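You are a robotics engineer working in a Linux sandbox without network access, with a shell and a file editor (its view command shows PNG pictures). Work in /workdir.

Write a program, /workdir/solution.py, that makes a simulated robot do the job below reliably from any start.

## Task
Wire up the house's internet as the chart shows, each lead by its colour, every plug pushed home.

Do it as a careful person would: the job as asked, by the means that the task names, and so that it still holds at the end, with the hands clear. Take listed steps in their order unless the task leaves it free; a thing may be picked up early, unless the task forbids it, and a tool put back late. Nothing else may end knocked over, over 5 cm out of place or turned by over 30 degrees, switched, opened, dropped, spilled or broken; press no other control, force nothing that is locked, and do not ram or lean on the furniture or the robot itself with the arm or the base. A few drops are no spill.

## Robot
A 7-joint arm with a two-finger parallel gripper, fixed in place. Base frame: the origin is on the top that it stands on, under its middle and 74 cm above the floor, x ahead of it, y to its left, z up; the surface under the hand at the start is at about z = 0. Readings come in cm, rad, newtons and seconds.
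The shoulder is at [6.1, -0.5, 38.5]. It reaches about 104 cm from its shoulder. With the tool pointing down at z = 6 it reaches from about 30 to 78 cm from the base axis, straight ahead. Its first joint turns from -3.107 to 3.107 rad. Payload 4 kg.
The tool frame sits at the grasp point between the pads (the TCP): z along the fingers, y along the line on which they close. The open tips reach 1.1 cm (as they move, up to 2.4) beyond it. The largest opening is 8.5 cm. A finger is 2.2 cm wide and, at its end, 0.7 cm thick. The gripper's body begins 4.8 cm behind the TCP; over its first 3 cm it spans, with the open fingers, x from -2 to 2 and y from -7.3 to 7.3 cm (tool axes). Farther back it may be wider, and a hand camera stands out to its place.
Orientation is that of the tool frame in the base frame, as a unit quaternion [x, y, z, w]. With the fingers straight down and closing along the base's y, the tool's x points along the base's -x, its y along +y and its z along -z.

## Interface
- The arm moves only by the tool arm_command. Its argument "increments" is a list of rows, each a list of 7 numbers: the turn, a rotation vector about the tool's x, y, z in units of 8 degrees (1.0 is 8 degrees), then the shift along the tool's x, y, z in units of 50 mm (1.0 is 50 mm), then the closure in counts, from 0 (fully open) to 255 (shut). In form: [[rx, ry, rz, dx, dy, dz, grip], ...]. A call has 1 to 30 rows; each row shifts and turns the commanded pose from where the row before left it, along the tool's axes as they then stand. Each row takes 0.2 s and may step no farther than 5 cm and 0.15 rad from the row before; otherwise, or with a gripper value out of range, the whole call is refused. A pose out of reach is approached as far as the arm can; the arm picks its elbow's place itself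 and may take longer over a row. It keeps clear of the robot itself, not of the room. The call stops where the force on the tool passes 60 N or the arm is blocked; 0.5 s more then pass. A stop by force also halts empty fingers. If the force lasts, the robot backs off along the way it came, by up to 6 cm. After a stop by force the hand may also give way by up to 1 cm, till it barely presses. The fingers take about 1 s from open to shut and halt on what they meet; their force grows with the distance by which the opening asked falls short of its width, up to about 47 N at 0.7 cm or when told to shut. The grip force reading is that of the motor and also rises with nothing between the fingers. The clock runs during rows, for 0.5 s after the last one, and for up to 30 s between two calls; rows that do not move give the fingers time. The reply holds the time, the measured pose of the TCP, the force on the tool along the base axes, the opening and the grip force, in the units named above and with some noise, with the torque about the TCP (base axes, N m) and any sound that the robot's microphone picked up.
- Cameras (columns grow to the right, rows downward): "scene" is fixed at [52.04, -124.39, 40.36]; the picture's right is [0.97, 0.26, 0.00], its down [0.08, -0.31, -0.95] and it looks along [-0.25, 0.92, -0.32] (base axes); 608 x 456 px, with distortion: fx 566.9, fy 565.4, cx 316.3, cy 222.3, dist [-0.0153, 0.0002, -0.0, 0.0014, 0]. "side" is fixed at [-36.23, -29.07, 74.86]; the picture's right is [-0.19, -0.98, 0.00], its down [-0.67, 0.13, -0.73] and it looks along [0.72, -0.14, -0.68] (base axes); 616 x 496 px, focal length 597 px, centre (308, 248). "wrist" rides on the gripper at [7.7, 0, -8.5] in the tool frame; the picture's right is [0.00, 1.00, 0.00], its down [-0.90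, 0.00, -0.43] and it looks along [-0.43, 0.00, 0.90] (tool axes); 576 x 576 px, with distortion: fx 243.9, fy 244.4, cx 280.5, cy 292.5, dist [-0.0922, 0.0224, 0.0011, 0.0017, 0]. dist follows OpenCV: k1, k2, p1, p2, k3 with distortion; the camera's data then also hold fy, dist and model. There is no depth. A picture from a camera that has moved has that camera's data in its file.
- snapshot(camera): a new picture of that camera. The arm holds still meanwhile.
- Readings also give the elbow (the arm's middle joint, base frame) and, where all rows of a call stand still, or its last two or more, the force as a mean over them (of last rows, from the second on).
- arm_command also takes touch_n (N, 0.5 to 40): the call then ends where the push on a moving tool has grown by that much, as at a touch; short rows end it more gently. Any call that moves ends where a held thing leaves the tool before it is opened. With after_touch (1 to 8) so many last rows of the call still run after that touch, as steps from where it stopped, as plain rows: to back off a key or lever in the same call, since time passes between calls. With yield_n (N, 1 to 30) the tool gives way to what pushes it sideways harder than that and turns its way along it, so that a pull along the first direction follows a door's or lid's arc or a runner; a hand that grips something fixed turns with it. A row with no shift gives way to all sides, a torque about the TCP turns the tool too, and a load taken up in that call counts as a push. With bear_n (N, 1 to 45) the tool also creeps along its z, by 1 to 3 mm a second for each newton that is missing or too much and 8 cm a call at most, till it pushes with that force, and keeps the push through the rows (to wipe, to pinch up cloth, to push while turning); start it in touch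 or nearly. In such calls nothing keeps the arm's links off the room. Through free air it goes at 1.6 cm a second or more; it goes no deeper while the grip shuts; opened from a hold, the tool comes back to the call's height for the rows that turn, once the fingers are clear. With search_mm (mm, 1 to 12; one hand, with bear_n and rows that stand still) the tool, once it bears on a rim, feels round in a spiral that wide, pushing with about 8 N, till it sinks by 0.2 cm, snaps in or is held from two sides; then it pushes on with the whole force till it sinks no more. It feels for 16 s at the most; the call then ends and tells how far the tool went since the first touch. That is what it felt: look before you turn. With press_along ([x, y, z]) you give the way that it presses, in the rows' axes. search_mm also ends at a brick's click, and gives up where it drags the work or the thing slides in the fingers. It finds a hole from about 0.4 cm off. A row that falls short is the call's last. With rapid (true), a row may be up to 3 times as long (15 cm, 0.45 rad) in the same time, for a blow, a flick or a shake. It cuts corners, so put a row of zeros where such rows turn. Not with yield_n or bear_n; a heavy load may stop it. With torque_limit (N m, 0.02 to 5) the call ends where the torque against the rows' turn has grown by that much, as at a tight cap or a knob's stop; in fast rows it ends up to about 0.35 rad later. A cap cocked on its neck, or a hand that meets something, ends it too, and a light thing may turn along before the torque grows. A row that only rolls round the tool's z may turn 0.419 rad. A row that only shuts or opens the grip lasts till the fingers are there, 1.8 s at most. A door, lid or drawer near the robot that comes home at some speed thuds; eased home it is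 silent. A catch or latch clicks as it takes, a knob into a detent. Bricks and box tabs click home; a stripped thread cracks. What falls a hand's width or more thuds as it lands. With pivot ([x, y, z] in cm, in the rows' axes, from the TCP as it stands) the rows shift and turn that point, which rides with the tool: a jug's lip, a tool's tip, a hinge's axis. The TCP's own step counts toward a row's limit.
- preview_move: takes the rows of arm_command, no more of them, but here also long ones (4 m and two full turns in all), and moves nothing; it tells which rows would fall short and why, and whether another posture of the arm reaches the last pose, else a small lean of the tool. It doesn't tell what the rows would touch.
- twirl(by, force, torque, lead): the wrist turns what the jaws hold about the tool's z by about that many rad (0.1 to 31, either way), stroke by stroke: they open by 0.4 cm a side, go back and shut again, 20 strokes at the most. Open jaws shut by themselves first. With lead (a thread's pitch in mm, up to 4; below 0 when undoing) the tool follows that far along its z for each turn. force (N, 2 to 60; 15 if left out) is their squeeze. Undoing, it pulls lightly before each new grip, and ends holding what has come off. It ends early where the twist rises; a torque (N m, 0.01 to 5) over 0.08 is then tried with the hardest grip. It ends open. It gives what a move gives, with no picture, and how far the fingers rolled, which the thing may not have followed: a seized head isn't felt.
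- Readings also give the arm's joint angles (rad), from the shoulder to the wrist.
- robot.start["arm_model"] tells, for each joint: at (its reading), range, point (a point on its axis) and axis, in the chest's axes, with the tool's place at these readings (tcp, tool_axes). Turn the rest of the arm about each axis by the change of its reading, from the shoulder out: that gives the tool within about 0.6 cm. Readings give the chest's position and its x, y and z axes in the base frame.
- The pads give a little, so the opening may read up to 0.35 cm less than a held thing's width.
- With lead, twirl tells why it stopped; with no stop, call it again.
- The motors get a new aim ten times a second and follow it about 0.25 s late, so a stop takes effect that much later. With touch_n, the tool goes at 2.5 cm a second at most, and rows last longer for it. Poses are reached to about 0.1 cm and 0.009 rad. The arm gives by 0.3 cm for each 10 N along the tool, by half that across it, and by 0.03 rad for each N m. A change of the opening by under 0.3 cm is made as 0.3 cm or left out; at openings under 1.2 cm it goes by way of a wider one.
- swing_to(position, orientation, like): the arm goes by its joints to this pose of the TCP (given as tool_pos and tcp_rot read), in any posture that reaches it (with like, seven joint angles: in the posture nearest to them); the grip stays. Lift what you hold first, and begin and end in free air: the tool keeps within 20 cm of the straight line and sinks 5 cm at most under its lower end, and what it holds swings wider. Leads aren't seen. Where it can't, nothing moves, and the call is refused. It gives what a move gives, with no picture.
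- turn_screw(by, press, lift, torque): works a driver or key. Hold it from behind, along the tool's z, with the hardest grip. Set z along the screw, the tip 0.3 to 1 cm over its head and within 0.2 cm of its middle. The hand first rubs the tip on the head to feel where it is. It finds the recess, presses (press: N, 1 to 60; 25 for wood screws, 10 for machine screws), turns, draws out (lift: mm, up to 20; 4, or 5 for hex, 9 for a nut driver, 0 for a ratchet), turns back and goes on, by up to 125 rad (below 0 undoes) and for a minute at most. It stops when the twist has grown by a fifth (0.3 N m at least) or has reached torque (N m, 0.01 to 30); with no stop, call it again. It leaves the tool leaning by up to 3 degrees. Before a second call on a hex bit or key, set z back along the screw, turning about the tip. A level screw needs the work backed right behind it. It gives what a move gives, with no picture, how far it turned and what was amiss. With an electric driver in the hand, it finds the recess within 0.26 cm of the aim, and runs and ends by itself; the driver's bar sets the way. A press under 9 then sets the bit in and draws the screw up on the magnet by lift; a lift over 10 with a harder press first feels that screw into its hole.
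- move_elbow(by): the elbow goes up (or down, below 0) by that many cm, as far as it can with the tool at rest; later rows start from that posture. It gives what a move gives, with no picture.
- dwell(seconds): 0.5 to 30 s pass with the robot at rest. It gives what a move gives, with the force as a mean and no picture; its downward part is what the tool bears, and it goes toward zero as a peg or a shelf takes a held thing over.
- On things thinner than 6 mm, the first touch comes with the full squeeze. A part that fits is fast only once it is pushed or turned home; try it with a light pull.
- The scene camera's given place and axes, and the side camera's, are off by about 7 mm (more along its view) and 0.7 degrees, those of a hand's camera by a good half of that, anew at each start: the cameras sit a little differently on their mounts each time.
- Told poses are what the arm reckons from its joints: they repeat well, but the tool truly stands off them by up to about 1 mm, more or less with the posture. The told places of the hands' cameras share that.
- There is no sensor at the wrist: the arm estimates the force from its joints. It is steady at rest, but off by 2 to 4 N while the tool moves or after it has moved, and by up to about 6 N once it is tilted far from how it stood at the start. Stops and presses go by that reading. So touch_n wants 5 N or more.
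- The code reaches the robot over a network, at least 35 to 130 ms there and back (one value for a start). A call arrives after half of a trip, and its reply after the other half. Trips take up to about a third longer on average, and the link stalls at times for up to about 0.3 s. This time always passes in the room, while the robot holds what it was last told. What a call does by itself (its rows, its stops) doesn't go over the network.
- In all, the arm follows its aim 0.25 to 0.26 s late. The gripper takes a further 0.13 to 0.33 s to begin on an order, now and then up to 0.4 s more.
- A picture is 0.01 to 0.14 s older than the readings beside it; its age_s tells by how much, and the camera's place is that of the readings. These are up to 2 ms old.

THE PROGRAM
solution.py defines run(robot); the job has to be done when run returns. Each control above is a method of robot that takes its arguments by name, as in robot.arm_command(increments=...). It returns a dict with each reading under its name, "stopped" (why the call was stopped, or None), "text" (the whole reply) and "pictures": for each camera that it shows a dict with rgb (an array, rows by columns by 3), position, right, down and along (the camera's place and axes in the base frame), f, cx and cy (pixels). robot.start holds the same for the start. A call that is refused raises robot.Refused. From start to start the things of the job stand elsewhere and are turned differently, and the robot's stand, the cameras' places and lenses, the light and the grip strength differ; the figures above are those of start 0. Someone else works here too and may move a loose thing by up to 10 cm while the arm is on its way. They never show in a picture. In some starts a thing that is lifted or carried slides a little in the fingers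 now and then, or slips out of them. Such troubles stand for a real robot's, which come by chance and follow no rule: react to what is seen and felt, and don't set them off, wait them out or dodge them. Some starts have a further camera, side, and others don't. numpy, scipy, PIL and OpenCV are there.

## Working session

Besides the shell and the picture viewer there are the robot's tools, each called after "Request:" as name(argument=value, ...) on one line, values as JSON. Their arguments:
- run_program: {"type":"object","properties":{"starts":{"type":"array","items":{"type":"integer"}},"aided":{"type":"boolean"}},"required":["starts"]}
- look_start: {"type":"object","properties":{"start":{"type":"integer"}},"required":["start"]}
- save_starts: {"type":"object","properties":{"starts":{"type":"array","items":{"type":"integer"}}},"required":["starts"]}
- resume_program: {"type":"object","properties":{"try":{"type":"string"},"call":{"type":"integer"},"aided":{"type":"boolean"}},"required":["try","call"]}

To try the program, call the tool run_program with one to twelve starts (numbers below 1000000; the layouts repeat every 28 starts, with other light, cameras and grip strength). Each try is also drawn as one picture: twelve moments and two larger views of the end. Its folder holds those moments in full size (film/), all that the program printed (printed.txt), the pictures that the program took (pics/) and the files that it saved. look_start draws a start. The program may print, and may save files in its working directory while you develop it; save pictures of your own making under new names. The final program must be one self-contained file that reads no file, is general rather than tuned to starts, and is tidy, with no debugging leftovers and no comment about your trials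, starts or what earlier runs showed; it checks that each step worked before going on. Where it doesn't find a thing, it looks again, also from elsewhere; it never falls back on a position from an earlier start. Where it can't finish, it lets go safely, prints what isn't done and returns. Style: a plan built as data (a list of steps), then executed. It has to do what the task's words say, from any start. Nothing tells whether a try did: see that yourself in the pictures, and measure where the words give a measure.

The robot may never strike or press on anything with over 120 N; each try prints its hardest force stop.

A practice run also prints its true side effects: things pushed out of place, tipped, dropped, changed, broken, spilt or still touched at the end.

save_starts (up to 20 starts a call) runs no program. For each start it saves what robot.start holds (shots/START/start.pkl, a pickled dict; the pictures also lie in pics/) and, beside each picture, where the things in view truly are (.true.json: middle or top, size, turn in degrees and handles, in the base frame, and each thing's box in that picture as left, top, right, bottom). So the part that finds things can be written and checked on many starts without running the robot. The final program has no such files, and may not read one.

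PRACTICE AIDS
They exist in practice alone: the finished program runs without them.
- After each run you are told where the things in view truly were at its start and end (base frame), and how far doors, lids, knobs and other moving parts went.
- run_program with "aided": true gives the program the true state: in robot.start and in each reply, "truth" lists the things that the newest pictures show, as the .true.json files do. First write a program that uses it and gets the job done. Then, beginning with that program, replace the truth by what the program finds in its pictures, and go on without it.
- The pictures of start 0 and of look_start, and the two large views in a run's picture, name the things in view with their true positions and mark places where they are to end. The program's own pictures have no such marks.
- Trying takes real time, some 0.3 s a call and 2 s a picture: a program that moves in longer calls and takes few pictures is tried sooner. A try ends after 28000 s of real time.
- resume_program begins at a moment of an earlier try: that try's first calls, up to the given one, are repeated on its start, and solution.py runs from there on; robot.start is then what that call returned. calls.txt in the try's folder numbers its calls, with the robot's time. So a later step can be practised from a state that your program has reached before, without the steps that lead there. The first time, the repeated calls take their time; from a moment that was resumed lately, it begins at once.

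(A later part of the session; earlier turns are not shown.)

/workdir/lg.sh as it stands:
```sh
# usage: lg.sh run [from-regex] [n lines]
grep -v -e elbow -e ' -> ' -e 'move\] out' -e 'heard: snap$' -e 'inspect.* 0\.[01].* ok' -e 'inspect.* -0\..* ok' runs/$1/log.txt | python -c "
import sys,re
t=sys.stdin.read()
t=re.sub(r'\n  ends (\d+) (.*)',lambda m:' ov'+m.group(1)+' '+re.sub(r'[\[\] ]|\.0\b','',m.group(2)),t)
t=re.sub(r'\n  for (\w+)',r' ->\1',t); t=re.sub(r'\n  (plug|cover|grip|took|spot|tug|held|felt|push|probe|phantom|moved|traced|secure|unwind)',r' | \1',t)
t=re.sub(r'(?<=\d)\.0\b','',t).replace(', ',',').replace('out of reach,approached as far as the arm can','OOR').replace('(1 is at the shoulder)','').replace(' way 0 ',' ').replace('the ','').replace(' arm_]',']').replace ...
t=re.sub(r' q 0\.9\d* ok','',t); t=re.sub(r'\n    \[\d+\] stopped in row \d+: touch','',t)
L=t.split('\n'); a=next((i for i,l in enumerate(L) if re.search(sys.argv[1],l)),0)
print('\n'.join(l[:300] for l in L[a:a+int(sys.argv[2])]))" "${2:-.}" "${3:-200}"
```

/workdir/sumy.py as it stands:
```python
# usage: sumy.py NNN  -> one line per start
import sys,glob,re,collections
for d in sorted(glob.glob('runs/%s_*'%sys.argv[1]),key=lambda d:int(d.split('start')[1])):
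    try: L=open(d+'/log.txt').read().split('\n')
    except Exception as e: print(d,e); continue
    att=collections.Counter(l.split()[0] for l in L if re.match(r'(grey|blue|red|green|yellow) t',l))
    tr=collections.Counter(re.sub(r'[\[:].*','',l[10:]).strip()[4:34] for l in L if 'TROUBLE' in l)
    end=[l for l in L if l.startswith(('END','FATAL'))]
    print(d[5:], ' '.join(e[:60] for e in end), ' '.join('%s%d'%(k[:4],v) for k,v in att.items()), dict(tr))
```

```bash
cd /workdir; python sumy.py 030 | cut -c1-150; ./lg.sh 030_start563 | cut -c1-360 | grep -v chart
```

```text
030_start560 END seated 10 snapped 10 True t 863.1 snaps 146 gree4 yell2 blue3 red5 grey2 {}
030_start561 END seated 10 snapped 10 True t 841.3 snaps 149 yell2 blue3 red4 grey2 gree6 {'arm met resistance on its way': 2, 'fingers closed on noth
030_start563 END seated 9 snapped 9 True t 1751.0 snaps 296 yell3 blue4 red5 grey19 gree3 {'plug slipped out of the finger': 1, 'plug does not go in':
030_start564 END seated 10 snapped 10 True t 817.4 snaps 135 yell3 blue3 red3 grey2 gree3 {}
030_start565 END seated 10 snapped 10 True t 997.2 snaps 149 yell3 blue3 red5 grey3 gree2 {'fingers closed on nothing': 1, 'plug does not go in': 1}
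030_start568 END seated 10 snapped 10 True t 825.3 snaps 141 yell3 blue3 red5 grey2 gree2 {}
030_start569 END seated 10 snapped 10 True t 969.7 snaps 151 yell3 gree5 blue3 red3 grey3 {}
030_start570 END seated 10 snapped 10 True t 919.3 snaps 158 yell2 blue3 red5 grey5 gree3 {'plug slipped out of the finger': 1}
030_start574 END seated 10 snapped 10 True t 1014.4 snaps 158 yell5 blue3 red4 grey3 gree3 {'plug does not go in': 1}
030_start576 END seated 10 snapped 10 True t 803.4 snaps 138 yell2 blue2 red4 grey2 gree5 {}
030_start579 END seated 10 snapped 10 True t 977.4 snaps 158 yell2 red7 blue3 grey2 gree4 {'fingers closed on more than th': 1, 'plug does not go in':
030_start587 END seated 10 snapped 10 True t 908.3 snaps 152 gree5 yell2 red4 blue3 grey4 {'fingers met something on their': 1}
yellow t 46 snap 15 call 40 ASIDE ov2 -6,-18,-4,-28 ->LAN | plug [-5.8,-17.7,0.8] [-57,2,4] | grip 0 body SHIFT cost 1.6   | spot [-16.3,-19.5] -25 c 0.98 ov2 -16,-20,-3,-28
yellow t 83 snap 21 call 69  ov2 -16,-20,-3,-28 ->WAN | plug [-3.3,-27.8,0.8] [-62,-2,5] | grip 1 body in cost 0.1   | push 0.01 14  | push 0.04 11  | probe 0 0.28 ov2 15,-5,23,-8
blue t 155 snap 28 call 125  ov2 15,-5,23,-8 ->102 | plug [22.8,-7.6,0.6] [-24,0,1] q 0.9 TRUE d=[-0.03,-0.08,0.17] yaw+1 tilt90 | grip 0 body in cost 0  
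    [141] stopped in row 14: held thing left tool
  TROUBLE plug slipped out of fingers [20.5,-5.3,9]
blue t 182 snap 32 call 147  ov2 16,-4,20,-4 ->102 | plug [19.8,-4.5,0.8] [-2,2,-2] | grip 1 body in cost 0.3  
blue t 232 snap 43 call 195 ASIDE ov2 15,-4 ->1 | plug [15.4,-4.1,0.7] [-14,1,-2] | grip 0 body SHIFT cost 1.6   | spot [4.9,-13.5] -25 c 0.91
red t 274 snap 51 call 229 ASIDE ov2 40,-6,32,-5 ->3 | plug [31.8,-4.6,0.6] [-10,-0,1] q 0.91 TRUE d=[0.02,0.04,0.16] yaw+0 tilt90 | grip 41 boot SHIFT cost 2.1   | spot [22.8,-22.5] -25 c 2.03
grey t 321 snap 59 call 265  ov2 10,-11,2,-8 ->106 | plug [9.9,-10.9,0.7] [-21,0,3] q 0.85 ok | grip 23 boot in cost 1.36   | push 0.14 13  | push 0.13 11  | push -0.12 13  | push 0.04 10  | push -0.2 12  | push -0.2 12  | push -0.21 12 
  TROUBLE plug does not go in [32.9,-6,5.4] | spot [25.5,-10.5] 0 c 2.26
grey t 438 snap 64 call 351  ov2 27,-10,6,-5 ->106 | plug [26.7,-9.8,0.6] [-19,2,-1] q 0.91 TRUE d=[-0.02,-0.04,0.18] yaw+1 tilt90 | grip 24 boot in cost 1.68  
    [381] stopped in row 3: held thing left tool | push 0.7 4  | secure -0.06 TRUE d=[-0.63,0.21,-0.2] yaw-9 tilt95 | took 0
  TROUBLE fingers closed on nothing [33,-3.9,5.4]
grey t 503 snap 74 call 403  ov2 7,-5 ->4 | plug [6.8,-5.5,0.7] [49,1,-3] | grip 8 body in cost 0.1  
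blue t 558 snap 85 call 452  ov2 10,-2 ->1 | plug [9.8,-2.5,0.7] [2,1,1] q 0.88 ok | grip 16 boot in cost 1.11  
red t 615 snap 93 call 497  ov2 29,-21,20,-28 ->3 | plug [19.8,-27.4,1.2] [34,-11,-13] q 0.85 TRUE d=[-0.04,-0.08,0.16] yaw-7 tilt102 | grip 38 body SHIFT cost 1.8   | spot [18.3,-21] 25 c 0.65
red t 649 snap 98 call 522  ov2 29,-20,19,-21 ->3 | plug [18.3,-20.9,0.8] [20,3,-3] | grip 18 boot in cost 1.05   | took 0.83 | spot [13.8,-21] 25 c 0.48
red t 684 snap 104 call 552  ov2 29,-20,14,-21 ->3 | plug [13.8,-21,0.8] [24,3,-2] | grip 0 body in cost 0.25  
red t 738 snap 111 call 594  ov2 27,-17 ->101 | plug [26.8,-17.3,0.7] [-74,0,6] | grip 2 body in cost 0.06  
green t 797 snap 122 call 645  ov2 -25,-8,-18,-6 ->104 | plug [-17.9,-5.6,0.7] [19,-0,-2] | grip 20 boot in cost 1.16  
green t 860 snap 128 call 681  ov2 -8,-11 ->2 | plug [-8,-10.9,0.9] [77,7,-2] | cover 0.57 | grip 28 body SHIFT cost 1.78 slide [-1.9  0.5]  | spot [9.6,-10.5] 25 c 1.5
green t 906 snap 134 call 710 
    [715] heard: thud ov2 9,-11 ->2 | plug [8.6,-10.7,0.8] [40,6,-1] | grip 0 body in cost 0.25  
yellow t 962 snap 144 call 758  ov2 -15,-9 ->LAN | plug [-15.1,-8.8,0.8] [13,-0,-3] q 0.89 ok | grip 0 body in cost 0  
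  inspect grey 106 None TRUE d=[-3.06,7.56,-2.7] yaw-53 tilt90 | secure None TRUE d=[-3.06,7.56,-2.7] yaw-53 tilt90
grey t 1056 snap 165 call 844  ov2 26,-4 ->106 | plug [26.1,-4.3,0.7] [-53,0,4] q 0.89 ok | cover 9.16 | grip 55 body SHIFT cost 2.09 slide [-2.5 -2.5]  | spot [26.6,-12] -50 c 2.5
grey t 1095 snap 169 call 868  ov2 27,-10 ->106 | plug [26.7,-10.4,1.2] [-71,14,19] q 0.9 TRUE d=[0.03,0.05,0.01] yaw-4 tilt77 | grip 32 body SHIFT cost 3.46 way 0.34   | took 1.69 | spot [26.7,-12] -50 c 2.35
grey t 1134 snap 175 call 897  ov2 27,-10 ->106 | plug [26.6,-10.5,1.2] [-68,12,15] | grip 32 body SHIFT cost 4.21 way 0.34   | took 1.69 | spot [26.6,-12] -50 c 2.36
grey t 1170 snap 181 call 926  ov2 27,-10 ->106 | plug [26.7,-10.4,1.2] [-66,12,16] | grip 32 body SHIFT cost 5.28 way 0.42   | took 1.72 | spot [26.6,-12] -50 c 2.35
grey t 1206 snap 187 call 954  ov2 27,-10 ->106 | plug [26.7,-10.4,1.1] [-65,12,15] q 0.9 TRUE d=[0.02,0.03,0.05] yaw-4 tilt79 | grip 32 body SHIFT cost 5.55 way 0.3   | took 1.69 | spot [26.7,-12] -50 c 2.32
grey t 1243 snap 193 call 984  ov2 27,-10 ->106 | plug [26.8,-10.4,1.1] [-65,12,16] | grip 4 body SHIFT cost 6.22 way 0.78   | took 1.69 | spot [26.8,-12] -50 c 2.33
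grey t 1278 snap 199 call 1012  ov2 27,-10 ->106 | plug [26.8,-10.4,1.2] [-66,11,16] | grip 5 body SHIFT cost 5.56 way 0.54   | took 1.72 | spot [26.8,-12] -50 c 2.32
grey t 1316 snap 205 call 1041  ov2 27,-10 ->106 | plug [26.8,-10.2,1.1] [-65,11,15] | grip 59 boot SHIFT cost 6.08 way 1.02   | took 0.36 | tug [-8,-12] to [18,-21] c 0.94
grey t 1400 snap 225 call 1112  | traced 12.5 [3.1,-11.4,4.87] | traced 12.5 [3.1,-11.4,4.87] | traced 21 [-1.76,-4.46,3.49] | traced 12 [3.54,-11.65,4.76] ov6 4,-12TRACED ->106 | phantom 0.32 | cover 0.23
  TROUBLE plug lies out of hand's reach [-0.5,-11.4,13.2]
grey t 1427 snap 230 call 1132  | traced 21 [-1.77,-4.29,3.44] | traced 21 [-1.71,-4.42,3.45] | traced 21 [-1.85,-4.27,3.62] | traced 21 [-1.79,-4.34,3.62] ov6 -2,-4TRACED ->106 | phantom 0.35 | cover 4.27 | grip [-6.9,-6.7] cable SHIFT cost 2.7   | took 0.31 | tug [10,-10] to [10,-11] c 2.42
  TROUBLE arm met resistance on its way [8.1,-6.8,4.5]
grey t 1478 snap 239 call 1173  | traced 22 [-1.54,-4.22,3.13] | traced 22.5 [-1.72,-3.99,3.39] | traced 22 [-1.52,-4.31,3.31] | traced 22 [-1.59,-4.28,3.45] ov6 -2,-4TRACED ->106 | phantom 0.34 | cover 5.3 | grip [-8.7,-5.9] cable SHIFT cost 2.95   | took 0.31 | tug [12,-8] to [11,-10] c 3.49
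  TROUBLE arm met resistance on its way [9,-7.4,4.2]
grey t 1526 snap 248 call 1212  | traced 37 [-14.27,0.73,3.06] ov3 -14,1TRACED ->106 | plug [-13.5,1.1,2.4] [139,-5,-36] q 0.72 TRUE d=[-0.51,0.69,-0.75] yaw-34 tilt76 | cover 0.33
  TROUBLE plug lies out of hand's reach [-20.1,2.3,15.6]
grey t 1553 snap 254 call 1236  | traced 1 [7.42,-4.32,3.45] | traced 3 [8.28,-6.08,3.02] | traced 36.5 [-14.2,-0.11,3.69] ov5 -14,-0TRACED ->106 | plug [-13.3,1.1,1.9] [137,-10,-4] q 0.72 TRUE d=[-0.35,0.04,-0.48] yaw-32 tilt76 | cover 0.23
  TROUBLE plug lies out of hand's reach [-20.1,1.5,16.3]
grey t 1587 snap 262 call 1266  | unwind [-2.29,0.83,-0.82,2.34,-0.32,0.4,-0.32] | traced 3 [8.17,-6.13,3.16] | traced 3.5 [8.47,-6.53,2.92] | traced 36.5 [-14.46,-0.64,4.83] ov5 -14,-1TRACED ->106 | plug [-13.3,1.3,1.7] [139,3,-35] q 0.71 TRUE d=[-0.17,0.33,-0.16] yaw-33 tilt76 | cover 0.16
  TROUBLE plug lies out of hand's reach [-20.3,0.9,17.3]
grey t 1628 snap 270 call 1298  | unwind [-2.39,0.9,-0.96,2.31,-0.03,0.43,-0.62] | traced 1.5 [7.46,-4.81,3.55] | traced 36 [-14.07,0.05,4.02] ov4 -14,0TRACED ->106 | plug [-13.4,1.2,1.4] [141,-14,-36] q 0.72 TRUE d=[-0.3,0.16,0.14] yaw-36 tilt76 | cover 0.16
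  TROUBLE plug lies out of hand's reach [-19.8,1.5,16.5]
grey t 1668 snap 277 call 1328  | unwind [-2.35,0.92,-0.93,2.31,-0.05,0.4,-0.58] | traced 1.5 [7.46,-4.81,3.45] | traced 2.5 [8.02,-5.66,3.11] | traced 36.5 [-14.28,-0.33,4.32] ov5 -14,-0TRACED ->106 | plug [-13.2,1.1,1.9] [136,-9,1] q 0.71 TRUE d=[-0.35,-0.08,-0.48] yaw-31 tilt76 | cover 0.27
  TROUBLE plug lies out of hand's reach [-20.1,1.2,16.8] | unwind [-2.38,0.92,-0.97,2.32,0.02,0.4,-0.66]
END seated 9 snapped 9 True t 1751 snaps 296
```

```bash
cd /workdir && ls && wc -l src/*.py && cat src/p8_work.py
```

```text
ba0.py
body.py
body_c.py
body_map.tmpl
body_push.py
body_push.tmpl
body_t.py
build.sh
camlib.py
cases.py
dev_head.py
ds.py
exlib.py
final.sh
last.sh
lay.py
lg.sh
mkpush.py
mont.py
names.py
pics
runs
shots
shots.py
show.py
solution.py
src
src_v1
src_v2
src_v3
start0
sub.py
sumy.py
t_a.py
t_c.py
t_col.py
t_d.py
t_e.py
t_f.py
t_g.py
t_geo.py
t_h.py
t_j.py
t_k.py
t_l.py
t_m.py
t_n.py
t_o.py
t_p.py
t_push.py
t_q.py
t_r.py
t_row.py
t_s21.py
t_snap.py
t_sv.py
t_tilt.py
t_tr.py
tex0.py
tmp
tops.py
  157 src/p1_base.py
  211 src/p2_row.py
  200 src/p3_arm.py
  130 src/p4_site.py
   60 src/p4b_chart.py
  317 src/p5_leads.py
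  105 src/p6_grips.py
  201 src/p7_job.py
  502 src/p8_work.py
   47 src/p9_plan.py
 1930 total
# ------------------------------------------------------------------ doing the work

CARRY_Z = 7.0                   # of a carried plug: above the plugs and cables in place
SNAG_FORCE = 10.0
PUSH_FORCES = (38.0, 44.0, 50.0, 50.0)      # the most for the first push and for each further one
HARD_PUSH = 25.0
ROCKING = [(0, 0, 1), (0, 0, -1), (0, 1, 0), (0, -1, 0)]        # axes, in the plug's own
# How far a plug may seem to stand out: if it was heard to snap home, and if not.
SNAPPED_GAP, FLUSH_GAP = 0.22, 0.08
ATTEMPTS = 8
# A plug may sit askew in the fingers: how far to the left and up its nose may be.
PROBES = [(0, 0), (0, -0.28), (0, 0.28), (-0.16, 0), (0.16, 0), (0, 0.56), (0, -0.56)]
NO_SLIDE = np.zeros(3)


class Electrician:
    """Takes up plugs, and lays them aside or pushes them home."""

    def __init__(self, robot):
        self.robot = robot  # DEV
        self.arm = Arm(robot)
        self.setbacks = (Trouble, robot.Refused, *MISREADINGS)
        self.site = self.lookout = None
        self.chart = {}         # colour: the lead's left and right socket
        self.seated = {}        # socket: colour
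        self.snapped = set()    # sockets
        self.inspected = False
        self.held = None        # the plug's pose in the tool frame
        self.tried = []         # grips used on the plug in work
        self.pulls = []         # directions in which it was drawn by its cable
        self.blocked = []       # places that the fingers could not get down to

    # -- taking a plug

    def inserting_grips(self, socket):
        """The grips with which the hand can push a plug into this socket."""
        seat = self.site.seat(socket)
        return [grip for grip in GRIPS if grip.inserts and all(
            self.site.admits(plug @ grip.hand, grip.width + 0.6)
            for plug in (seat, seat.shifted(3.5 * UP - 2.0 * seat.frame[:, 0])))]

    def slides(self, plug, clutter):
        """Low moves that get a plug out from under other cables, with their costs."""
        cover = clutter.over(plug)
        options = [(3.0 * cover, NO_SLIDE)]
        if cover > 0.08:
            for slide in [reach * heading(yaw) for reach in (2.0, 3.5, 5.0, 7.0) for yaw in range(0, 360, 30)]:
                there = plug.shifted(slide)
                if self.site.inward(there.points(NOSE_SHAPE)).max() < -0.5:
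                    options.append((0.1 + 0.04 * np.linalg.norm(slide) + 3.0 * clutter.over(there)
                                    + 0.5 * clutter.against(there @ GRIPS[0].hand, GRIPS[0]), slide + 0.2 * UP))
        log("  cover", cover) if cover > 0.05 else None  # DEV
        return sorted(options, key=lambda option: option[0])[:20]

    def choose_grip(self, end, opening, clutter, wanted):
        """The best grip on a lead as it lies, if possible one of those wanted, and a low move to make first."""
        plug, grips = end.plug, []
        for grip in (GRIPS if end.shows else []) + cable_grips(plug, clutter.cable):
            hand = plug @ grip.hand
            if self.site.admits(hand, grip.opening) and (grip.part != "body" or grip.opening > opening):
                cost = (grip.cost + 4.0 * clutter.against(hand, grip) + 1.6 * (grip not in wanted)
                        + 1.5 * (self.site.inward(hand.place) > -0.5)
                        + sum(1.5 * (np.linalg.norm((hand.place - place)[:2]) < 1.1) for place in self.blocked)
                        + sum(0.5 * (earlier is grip) + 0.25 * (earlier.part == grip.part) for earlier in self.tried))
                grips.append((cost, grip))
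        slides, options = self.slides(plug, clutter), []
        for cost, grip in sorted(grips, key=lambda option: option[0])[:25]:
            hand = plug @ grip.hand
            for extra, slide in [(0.0, NO_SLIDE)] if grip.part == "cable" else slides:
                if slide.any():
                    if not self.site.admits(hand.shifted(slide), grip.opening):
                        continue
                    extra += 0.8 * max(clutter.against(hand.shifted(share * slide), grip) for share in (0.35, 0.7, 1))
                options.append((cost + extra, grip, slide))
        refused = []
        for cost, grip, slide in sorted(options, key=lambda option: option[0]):
            if grip not in refused and len(refused) < 12:
                hand = plug @ grip.hand
                way = self.lookout.route(drawn_in(hand.shifted(-5.5 * hand.frame[:, 2]))) + [hand]
                if grip in wanted:
                    way += self.carry_route(hand, self.site.seat(end.socket) @ grip.hand)
                if self.arm.can_follow(*way):
                    log("  grip", GRIPS.index(grip) if grip in GRIPS else np.round(grip.hand.place[:2], 1), grip.part, "in" if grip in wanted else "SHIFT", "cost", cost, "way", clutter.against(hand, grip), "slide %s" % np.round(slide @ self.site.pose.frame, 1)[:2] if slide.any() else "", "refused %d" % len(refused) if refused else "")  # DEV
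                    return grip, slide
                refused.append(grip)
        raise Trouble("the plug lies out of the hand's reach")

    def take(self, colour, plug, grip):
        """Close the fingers on a lead, after a last look that it still lies there."""
        arm, hand = self.arm, plug @ grip.hand
        above = drawn_in(hand.shifted(-5.5 * hand.frame[:, 2]))
        arm.grip = grip_for(grip.opening)
        arm.move(*self.lookout.route(above))
        arm.move(above, within=0.08)
        if grip.part != "cable":
            found, share = fit_plug([self.lookout.sight()], colour, plug, (1.0, 1.0, 0.01, 1, 1, 10))
            if share < 0.45 or np.any(np.abs(plug.local(found.place)) > (0.9, 0.5, 1.0)):
                log("  moved?", share, plug.local(found.place))  # DEV
                raise Trouble("the plug has been moved")
        arm.aim = arm.pose
        if not arm.steer(hand, step=0.5, touch_n=10) and np.linalg.norm(arm.pose.place - hand.place) > 0.35:
            self.blocked.append(hand.place)
            raise Trouble("the fingers met something on their way down")
        arm.set_jaws(SHUT)
        log("  took", arm.width) if abs(arm.width - grip.width) > 0.08 else None  # DEV
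        if arm.width < 0.2:
            raise Trouble("the fingers closed on nothing")
        if arm.width > max(grip.width, PLUG_WIDTH * (grip.part == "nose")) + (0.15 if grip.inserts else 0.3):
            raise Trouble("the fingers closed on more than the plug")
        if grip.part == "body":
            self.held = Pose((arm.pose.inverse() @ plug).place * [1, 0, 1], grip.hand.frame.T)
        elif grip.part != "cable":
            self.held = arm.pose.inverse() @ plug

    def carry_route(self, start, goal):
        """Up, back from the devices, across, and forward to above a goal."""
        lift = max(start.place[2], goal.place[2] + CARRY_Z - SOCKET_Z)
        inward = self.site.pose.frame[:, 1]

        def backed(hand):
            return hand.at_height(lift).shifted(-max(0.0, self.site.inward(hand.place) + 7.0) * inward)

        over = goal.at_height(lift).shifted(-2.0 * inward)
        return [drawn_in(pose) for pose in (backed(start), *between(backed(start), backed(over), 8.0), over)]

    def carry(self, *goals, within=0.5):
        """Move what is held, with a little more force against a snag for each earlier attempt."""
        width = self.arm.width
        self.arm.move(*goals, step=1.5, within=within, touch_n=SNAG_FORCE + 2 * min(len(self.tried), 5))
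        if self.arm.width < width - 0.3:
            raise Trouble("the plug slipped out of the fingers")

    def let_go(self):
        """Open the fingers as far as there is room, draw them off, and make sure that nothing stays between."""
        arm = self.arm
        arm.steer(arm.pose, step=1.0)
        wide = min(arm.width + 2.2, 4.0)
        roomy = self.site.inward(arm.pose.place) < -7.0 and arm.pose.points(hand_outline(wide))[:, 2].min() > 0.1
        arm.set_jaws(grip_for(wide if roomy else max(arm.width + 0.7, 1.6)))
        self.held = None
        away = arm.pose.shifted(-2.5 * arm.pose.frame[:, 2])
        arm.move(drawn_in(away), drawn_in(away.at_height(max(away.place[2], 7.5))), step=1.5, within=1.0)
        if not roomy:
            arm.set_jaws(grip_for(wide))
        arm.move(drawn_in(arm.pose.at_height(max(arm.pose.place[2], 11.0))), step=1.5, within=1.0)

    def lower(self, hand=None):
        """Let what is held down till it rests, at this pose or straight below, and let go."""
        arm = self.arm
        hand = hand or arm.pose.shifted((0.4 - arm.pose.points(hand_outline(2.4))[:, 2].min()) * UP)
        arm.aim = arm.pose
        arm.steer(drawn_in(hand), step=0.5, touch_n=7)
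        self.let_go()

    # -- moving a plug to a better place

    def spot_costs(self, end, cable, spots, ways):
        """For poses of a plug on the table, how bad each is for taking it up again and for the cables to come."""
        places = np.array([spot.place for spot in spots])
        along, inward = self.site.along(places), self.site.inward(places)
        turned = np.abs([wrap(yaw_of(spot.frame[:, 0]) - self.site.yaw) for spot in spots])
        slack = 24.0 if len(self.lookout.empty_sockets(end.colour)) == 2 else 30.0
        excesses = [(0.15, inward + 11), (0.1, -21 - inward), (0.5, -24 - inward), (0.02, turned - 25),
                    (0.2, np.linalg.norm(places - end.mate, axis=1) - slack),
                    (0.3, 5 - end.side * (along - self.site.along(end.mate)))]
        excesses += [(0.5, [self.site.intrusion(way, spot) + 2.0 for spot in spots]) for way in ways]
        return (12 * self.lookout.crowding(end, cable, spots)
                + 0.01 * np.linalg.norm(places - self.site.seat(end.socket).place, axis=1)
                + sum(weight * np.clip(excess, 0, None) for weight, excess in excesses))

    def is_handy(self, spot, grips):
        """Whether a plug that lies so can be taken with one of these grips."""
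        return any(within_reach(spot @ grip.hand, 2.0) and self.site.admits(spot @ grip.hand, grip.opening, 0.5)
                   for grip in grips)

    def put_down(self, end, cable, ways=(), roll=0.0):
        """Lay the held plug on a free place near by, turned to face the devices; roll turns it about its length."""
        site, arm = self.site, self.arm
        plug, grip = arm.pose @ self.held, self.held.inverse()
        facing = wrap(yaw_of(plug.frame[:, 0]) - site.yaw)
        yaws = [-25, 0, 25, *(np.sign(facing) * yaw for yaw in (50, 75, 100, 125) if yaw < abs(facing))]
        spots = [Pose(site.pose.points([site.along(plug.place) + step, inward, PLUG_HEIGHT / 2]),
                      level_frame(site.yaw + yaw))
                 for step, inward, yaw in lattice(np.arange(-24, 24.1, 1.5), np.arange(-25.5, -7, 1.5), yaws)]
        costs = self.spot_costs(end, cable, spots, ways) + [
            0.05 * np.linalg.norm(spot.place - plug.place) + angle_between(spot.frame, plug.frame) / 200
            for spot in spots]

        def options():
            grips = self.inserting_grips(end.socket)
            for i in np.argsort(costs):
                hand = spots[i] @ Pose(np.zeros(3), turn([1, 0, 0], roll)) @ grip
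                hand = hand.shifted(max(0.1, 0.1 - hand.points(hand_outline(arm.width + 1.5))[:, 2].min()) * UP)
                if (within_reach(hand, 1.0) and site.admits(hand, 2.4, 0.5)
                        and abs(site.turn_of(hand) - site.turn_of(arm.pose)) < 160):
                    yield costs[i] + 1.5 * (not self.is_handy(spots[i], grips)), hand

        for cost, hand in sorted(islice(options(), 200), key=lambda option: option[0])[:40:4]:
            way = self.carry_route(arm.pose, hand.shifted(2.0 * site.pose.frame[:, 1] + 1.5 * UP))
            if arm.can_follow(*way, hand):
                log("  spot", site.pose.local((hand @ self.held).place)[:2].round(1), round(wrap(yaw_of((hand @ self.held).frame[:, 0]) - site.yaw)), "c", cost)  # DEV
                self.carry(*way)
                self.lower(hand)
                return
        raise Trouble("there is no free place for the plug")

    def tug(self, end, cable, ways):
        """Draw a plug to a better place by its cable, which the fingers hold."""
        hand, plug = self.arm.pose, end.plug
        rope = (hand.place - plug.place) * [1, 1, 0]
        goals, spots = [], []
        for pull in [reach * heading(yaw_of(rope) + bend) for reach in (5, 8, 11, 14) for bend in range(-75, 76, 15)]:
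            trail = rope
            for _ in range(20):
                trail = np.linalg.norm(rope) * unit(trail + pull / 20)
            goal = Pose(hand.place + pull, turn(UP, wrap(yaw_of(trail) - yaw_of(rope))) @ hand.frame)
            if self.site.admits(goal, 2.0, 2.0):
                goals.append(goal)
                spots.append(Pose(goal.place - trail, level_frame(yaw_of(-trail))).at_height(PLUG_HEIGHT / 2))
        if not goals:
            raise Trouble("there is no room to draw the plug out")
        grips = self.inserting_grips(end.socket)
        costs = self.spot_costs(end, cable, spots, ways) + [
            0.03 * np.linalg.norm(goal.place - hand.place) + 0.3 * max(0, 5 - np.linalg.norm(spot.place - plug.place))
            + 1.5 * (not self.is_handy(spot, grips)) + 0.2 * max(0, -28 - self.site.inward(goal.place))
            + sum(max(0, pull @ unit(goal.place - hand.place)) ** 8 for pull in self.pulls)
            + (1 - unit(rope) @ unit(goal.place - hand.place)) * (0.5 + len(self.pulls))
            for goal, spot in zip(goals, spots)]
        goal = goals[np.argmin(costs)]
        self.pulls.append(unit(goal.place - hand.place))
        log("  tug", ((goal.place - hand.place) @ self.site.pose.frame)[:2].round(), "to", self.site.pose.local(spots[np.argmin(costs)].place)[:2].round(), "c", costs.min())  # DEV
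        self.carry(*(drawn_in(pose.at_height(max(hand.place[2], TIP + 2.0))) for pose in (hand, goal)))
        self.lower()

    def recover(self, end):
        """After trouble: put down what is held, and lift the hand clear."""
        arm = self.arm
        arm.steer(arm.pose, step=1.0)
        if arm.grip != SHUT or arm.width < 0.2:
            self.let_go()
            return
        if self.held is not None:
            plug = arm.pose @ self.held
            back = np.clip(self.site.inward(plug.place) + 4.0, 0, 3.0)
            arm.steer(drawn_in(arm.pose.shifted(-back * self.site.pose.frame[:, 1])), step=0.5, touch_n=30)
            if back > 0 and plug.place[2] > 2.0:
                with suppress(Trouble):
                    self.put_down(end, np.zeros((0, 3)))
                    return
        self.lower()

    # -- pushing a plug home

    def push(self, seat, touch, most):
        """Push the held plug in till it snaps home or sticks; how deep it got.

        touch is the hand's pose with the plug's nose at the socket's mouth.  The arm bends under
        load, which would wedge the plug, so each step turns the hand straight again and gives
        way to the sides.  A plug that goes hard is rocked.
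        """
        arm, idle, rocking = self.arm, self.arm.force, cycle(ROCKING)
        nose = touch.local(seat.points([BODY_FRONT, 0, 0]))
        arm.heard_snap = False
        while True:
            load = (arm.force - idle) @ seat.frame
            step = np.r_[0.5, 0.03 * (load - np.clip(load, -1.5, 1.5))[1:]]
            spin = touch.frame @ arm.pose.frame.T
            if -load[0] > HARD_PUSH:
                step[0], spin = 0.25, turn(seat.frame @ next(rocking), 2.0) @ spin
            frame = spin @ arm.aim.frame
            arm.steer(Pose(arm.aim.points(nose) - frame @ nose + seat.frame @ step, frame), step=0.2)
            depth, force = seat.local(arm.pose.points(nose))[0] - BODY_FRONT, (idle - arm.force) @ seat.frame[:, 0]
            trace("push", depth, (arm.force - idle) @ seat.frame, arm.width)  # DEV
            if (arm.heard_snap or arm.stopped or depth > 2.0
                    or force > np.interp(depth, (0.1, 0.45, 0.55), (10.0, 19.0, most))):
                log("  push", round(depth, 2), round(force), "snap" * arm.heard_snap) if not arm.heard_snap or most > 40 or force > 28 else None  # DEV
                return depth

    def insert(self, end):
        """Bring the held plug to its socket, feel for the mouth, and push it in."""
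        arm, seat = self.arm, self.site.seat(end.socket)
        inward, pivot = seat.frame[:, 0], self.held.local([0, 0, TIP - 0.4]) * [1, 0, 0]
        self.carry(*self.carry_route(arm.pose, seat @ self.held.inverse()), within=0.1)
        dev_held(self, end.colour)  # DEV
        for left, up in PROBES:
            spin = turn([0, -1, 0], np.degrees(up / (NOSE_END - pivot[0])))
            home = seat @ (self.held @ Pose(pivot - spin @ pivot + [0, left, 0], spin)).inverse()
            touch = home.shifted((BODY_FRONT - NOSE_END) * inward)
            if up and not self.site.admits(home, arm.width):
                continue
            self.carry(touch.shifted(-0.6 * inward), within=0.04)
            if self.push(seat, touch, PUSH_FORCES[0]) > 0.5 or arm.heard_snap:
                log("  probe", left, up) if left or up else None  # DEV
                self.release_in(end.socket, end.colour)
                if end.socket not in self.snapped:
                    self.secure(end.socket)
                return
            arm.steer(touch.shifted(-0.6 * inward), step=0.4)
        raise Trouble("the plug does not go in")

    def release_in(self, socket, colour):
        self.seated[socket] = colour
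        if self.arm.heard_snap:
            self.snapped.add(socket)
        self.let_go()

    def is_home(self, socket, gap):
        return gap is not None and gap <= (SNAPPED_GAP if socket in self.snapped else FLUSH_GAP)

    def secure(self, socket):
        """Take a new hold of a plug that is not known to be home, and push it again."""
        arm, seat = self.arm, self.site.seat(socket)
        inward = seat.frame[:, 0]
        grip = min((grip for grip in self.inserting_grips(socket) if grip.opening < 2.5), key=lambda grip: grip.cost)
        self.snapped.discard(socket)
        for most in PUSH_FORCES[1:]:
            colour = self.seated[socket]
            gap = seat_gap(self.lookout.close_sights(seat.place, CLOSE_DIRECTIONS[::2]), colour, seat)
            log("  secure", gap, vs_truth(arm, colour, seat))  # DEV
            if gap is None:
                del self.seated[socket]
                raise Trouble("the plug has not stayed in its socket")
            if most > PUSH_FORCES[1] and self.is_home(socket, gap):
                return
            self.lookout.unwind(1.5)
            self.take(colour, seat.shifted(-gap * inward), grip)
            arm.aim, self.held = arm.pose, None
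            self.push(seat, arm.pose.shifted((gap + BODY_FRONT - NOSE_END) * inward), most)
            self.release_in(socket, colour)
            if socket in self.snapped:
                return

    # -- one attempt on a loose end

    def work_on(self, end, ways):
        """Lay a plug outside these ways; with none, put it in its socket, or else where that can be done."""
        opening, clutter = self.lookout.examine(end)
        if np.all(np.abs(self.site.seat(end.socket).local(end.plug.place)) < (1.2, 0.4, 0.4)):
            self.seated[end.socket] = end.colour
            return
        self.lookout.unwind(1.5)
        wanted = [] if ways else self.inserting_grips(end.socket)
        grip, slide = self.choose_grip(end, opening, clutter, wanted)
        self.tried.append(grip)
        self.take(end.colour, end.plug, grip)
        if self.arm.width < CABLE_WIDTH + 0.1 or self.held is None:
            self.held = None
            self.tug(end, clutter.cable, ways)
            return
        if slide.any():
            self.carry(self.arm.pose.shifted(slide))
        if grip.part == "body" and abs(self.arm.width - PLUG_HEIGHT) < 0.08:
            self.put_down(end, clutter.cable, ways, roll=50 * (-1) ** len(self.tried))
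        elif grip in wanted and abs(self.arm.width - grip.width) < 0.1:
            self.insert(end)
        else:
            self.put_down(end, clutter.cable, ways)

    def attempt(self, colour, pick, ways=()):
        """Work on the loose end that pick chooses from a lead's, and get over any trouble."""
        end = None
        log(colour, "t", round(self.robot.last["t"]), "snap", len(_REC["snaps"]), "call", self.robot.n, "ASIDE" * bool(ways))  # DEV
        try:
            end = pick(self.lookout.loose_ends(colour))
            log("  for", end.socket[1])  # DEV
            self.inspected = False
            self.work_on(end, ways)
        except self.setbacks as trouble:
            print(f"{colour} lead: {trouble}")
            log("  TROUBLE", str(trouble)[:90], self.site.pose.local(self.arm.pose.place).round(1))  # DEV
            import traceback; isinstance(trouble, MISREADINGS) and log("FATAL?", traceback.format_exc())  # DEV
            with suppress(*self.setbacks):
                self.recover(end)
        self.lookout.overviews.clear()
        dump()  # DEV

    def start_afresh(self):
        self.tried, self.pulls, self.blocked, self.lookout.phantoms = [], [], [], []

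    # -- the steps of the plan

    def survey(self):
        """Measure the sockets, and see where each lead lies."""
        self.site = survey(self.arm)
        note("site", **fr_state(self.site, self.arm))  # DEV
        lookout = self.lookout = Lookout(self.arm, self.site)
        self.seated = lookout.seated
        for along in (28, 15, 2, -11, -24):
            lookout.overview(along)
        for colour in COLOURS:
            places = [plug.place for plug in lookout.plugs_in_view(colour, 0.5)[:2]]
            if places:
                lookout.last_seen[colour] = self.site.along(np.mean(places, axis=0))

    def read_chart(self):
        self.chart = self.site.chart = self.lookout.read_chart()
        self.arm.move(*self.lookout.route(drawn_in(self.site.hand(5, -16, 28))), within=3.0)

    def make_way(self, colour, *sockets):
        """Lay aside the loose plugs that this lead would cover or fence in when it is in these sockets."""
        site, lookout = self.site, self.lookout
        if all(socket in self.seated for socket in sockets):
            return
        way = site.cable_way([socket for socket in site.chart[colour] if socket in sockets or socket in self.seated])
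        moved = []
        self.start_afresh()
        while True:
            for along in np.linspace(way[:, 0].min() - 6, way[:, 0].max() + 6, 4):
                lookout.overview(along)
            found = [(site.intrusion(way, plug), name, plug) for name in COLOURS
                     if name != colour and moved.count(name) < 4
                     for plug in lookout.plugs_in_view(name, CLEAR_SCORE)[:len(lookout.empty_sockets(name))]]
            depth, name, plug = max(found, key=lambda find: find[0], default=(0.0, None, None))
            if depth <= 0:
                return
            moved.append(name)
            lookout.last_seen[name] = site.along(plug.place)
            earlier = [other for other in COLOURS[:COLOURS.index(name)] if lookout.empty_sockets(other)]
            self.attempt(name, lambda ends: nearest_end(ends, plug.place),
                         [way] + [site.cable_way(site.chart[other]) for other in earlier])

    def uncross(self, colour, socket):
        """Lay a lead's other plug to its own side of this socket, so that the lead will not cross itself."""
        site = self.site
        seat, (other,) = site.seat(socket), set(site.chart[colour]) - {socket}
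        self.start_afresh()
        for _ in range(3):
            if len(self.lookout.empty_sockets(colour)) < 2:
                return
            with suppress(Trouble):
                end = self.lookout.loose_ends(colour)[other]
                if end.side * (site.along(end.plug.place) - site.along(seat.place)) > 2.5:
                    return
                earlier = [site.chart[name] for name in COLOURS[:COLOURS.index(colour)]]
                self.attempt(colour, lambda ends: replace(ends[other], mate=seat.place),
                             [site.cable_way(sockets) for sockets in [[socket], *earlier]])

    def connect(self, colour, *sockets):
        """Plug a lead into these sockets, in this order if it can be done."""
        attempts = 0
        self.start_afresh()
        while attempts < ATTEMPTS and (empty := [socket for socket in sockets if socket not in self.seated]):
            socket = empty[attempts // 4 % len(empty)]
            self.attempt(colour, lambda ends: ends[socket])
            attempts += 1
            if socket in self.seated:
                attempts = 0
                self.start_afresh()
                self.lookout.last_seen[colour] += np.clip(
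                    self.site.along(self.site.seat(socket).place) - self.lookout.last_seen[colour], -8, 8)

    def inspect(self):
        """Look at every plug that should be in, and press home those that stand out."""
        if self.inspected:
            return
        self.inspected, sights, looked_at = True, [], None
        self.lookout.unwind(1.0)
        for socket in sorted(self.seated, key=lambda socket: self.site.along(self.site.seat(socket).place)):
            colour, seat = self.seated[socket], self.site.seat(socket)
            if not sights or np.linalg.norm(seat.place - looked_at) > 6.0:
                looked_at = seat.place + 3.0 * self.site.pose.frame[:, 0]
                sights = self.lookout.close_sights(looked_at, CLOSE_DIRECTIONS[::2])
            gap = seat_gap(sights, colour, seat)
            note("gap", colour=colour, socket=socket, n=len(sights))  # DEV
            log("  inspect", colour, socket[1], gap, vs_truth(self.arm, colour, seat))  # DEV
            if not self.is_home(socket, gap):
                self.inspected, sights = False, []
                try:
                    self.secure(socket)
                except self.setbacks as trouble:
                    print(f"{colour} lead: {trouble}")
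                    self.let_go()

    def mend(self):
        """If a plug was heard to come out, find out which, and put it back."""
        if self.arm.heard_pop:
            self.arm.heard_pop, before = False, dict(self.seated)
            self.inspect()
            for socket, colour in before.items():
                self.make_way(colour, socket)
                self.connect(colour, socket)

    def finish(self):
        """Leave the hand empty and high, and tell what is not done."""
        with suppress(*self.setbacks):
            if self.lookout:
                if self.arm.grip == SHUT:
                    self.lower()
                self.arm.move(*self.lookout.route(self.site.hand(5, -16, 27)), within=3.0)
                self.arm.look()  # DEV
        missing = [f"{colour} lead into {' '.join(socket)}" for colour, sockets in self.chart.items()
                   for socket in sockets if socket not in self.seated]
        if not self.chart:
            print("Not done: none of the five leads is plugged in.")
        elif missing:
            print("Not done:", "; ".join(missing))
        elif not self.inspected:
            print("All ten plugs are in, but not all of them could be seen to be home.")
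        else:
            print("All ten plugs are home.")
```

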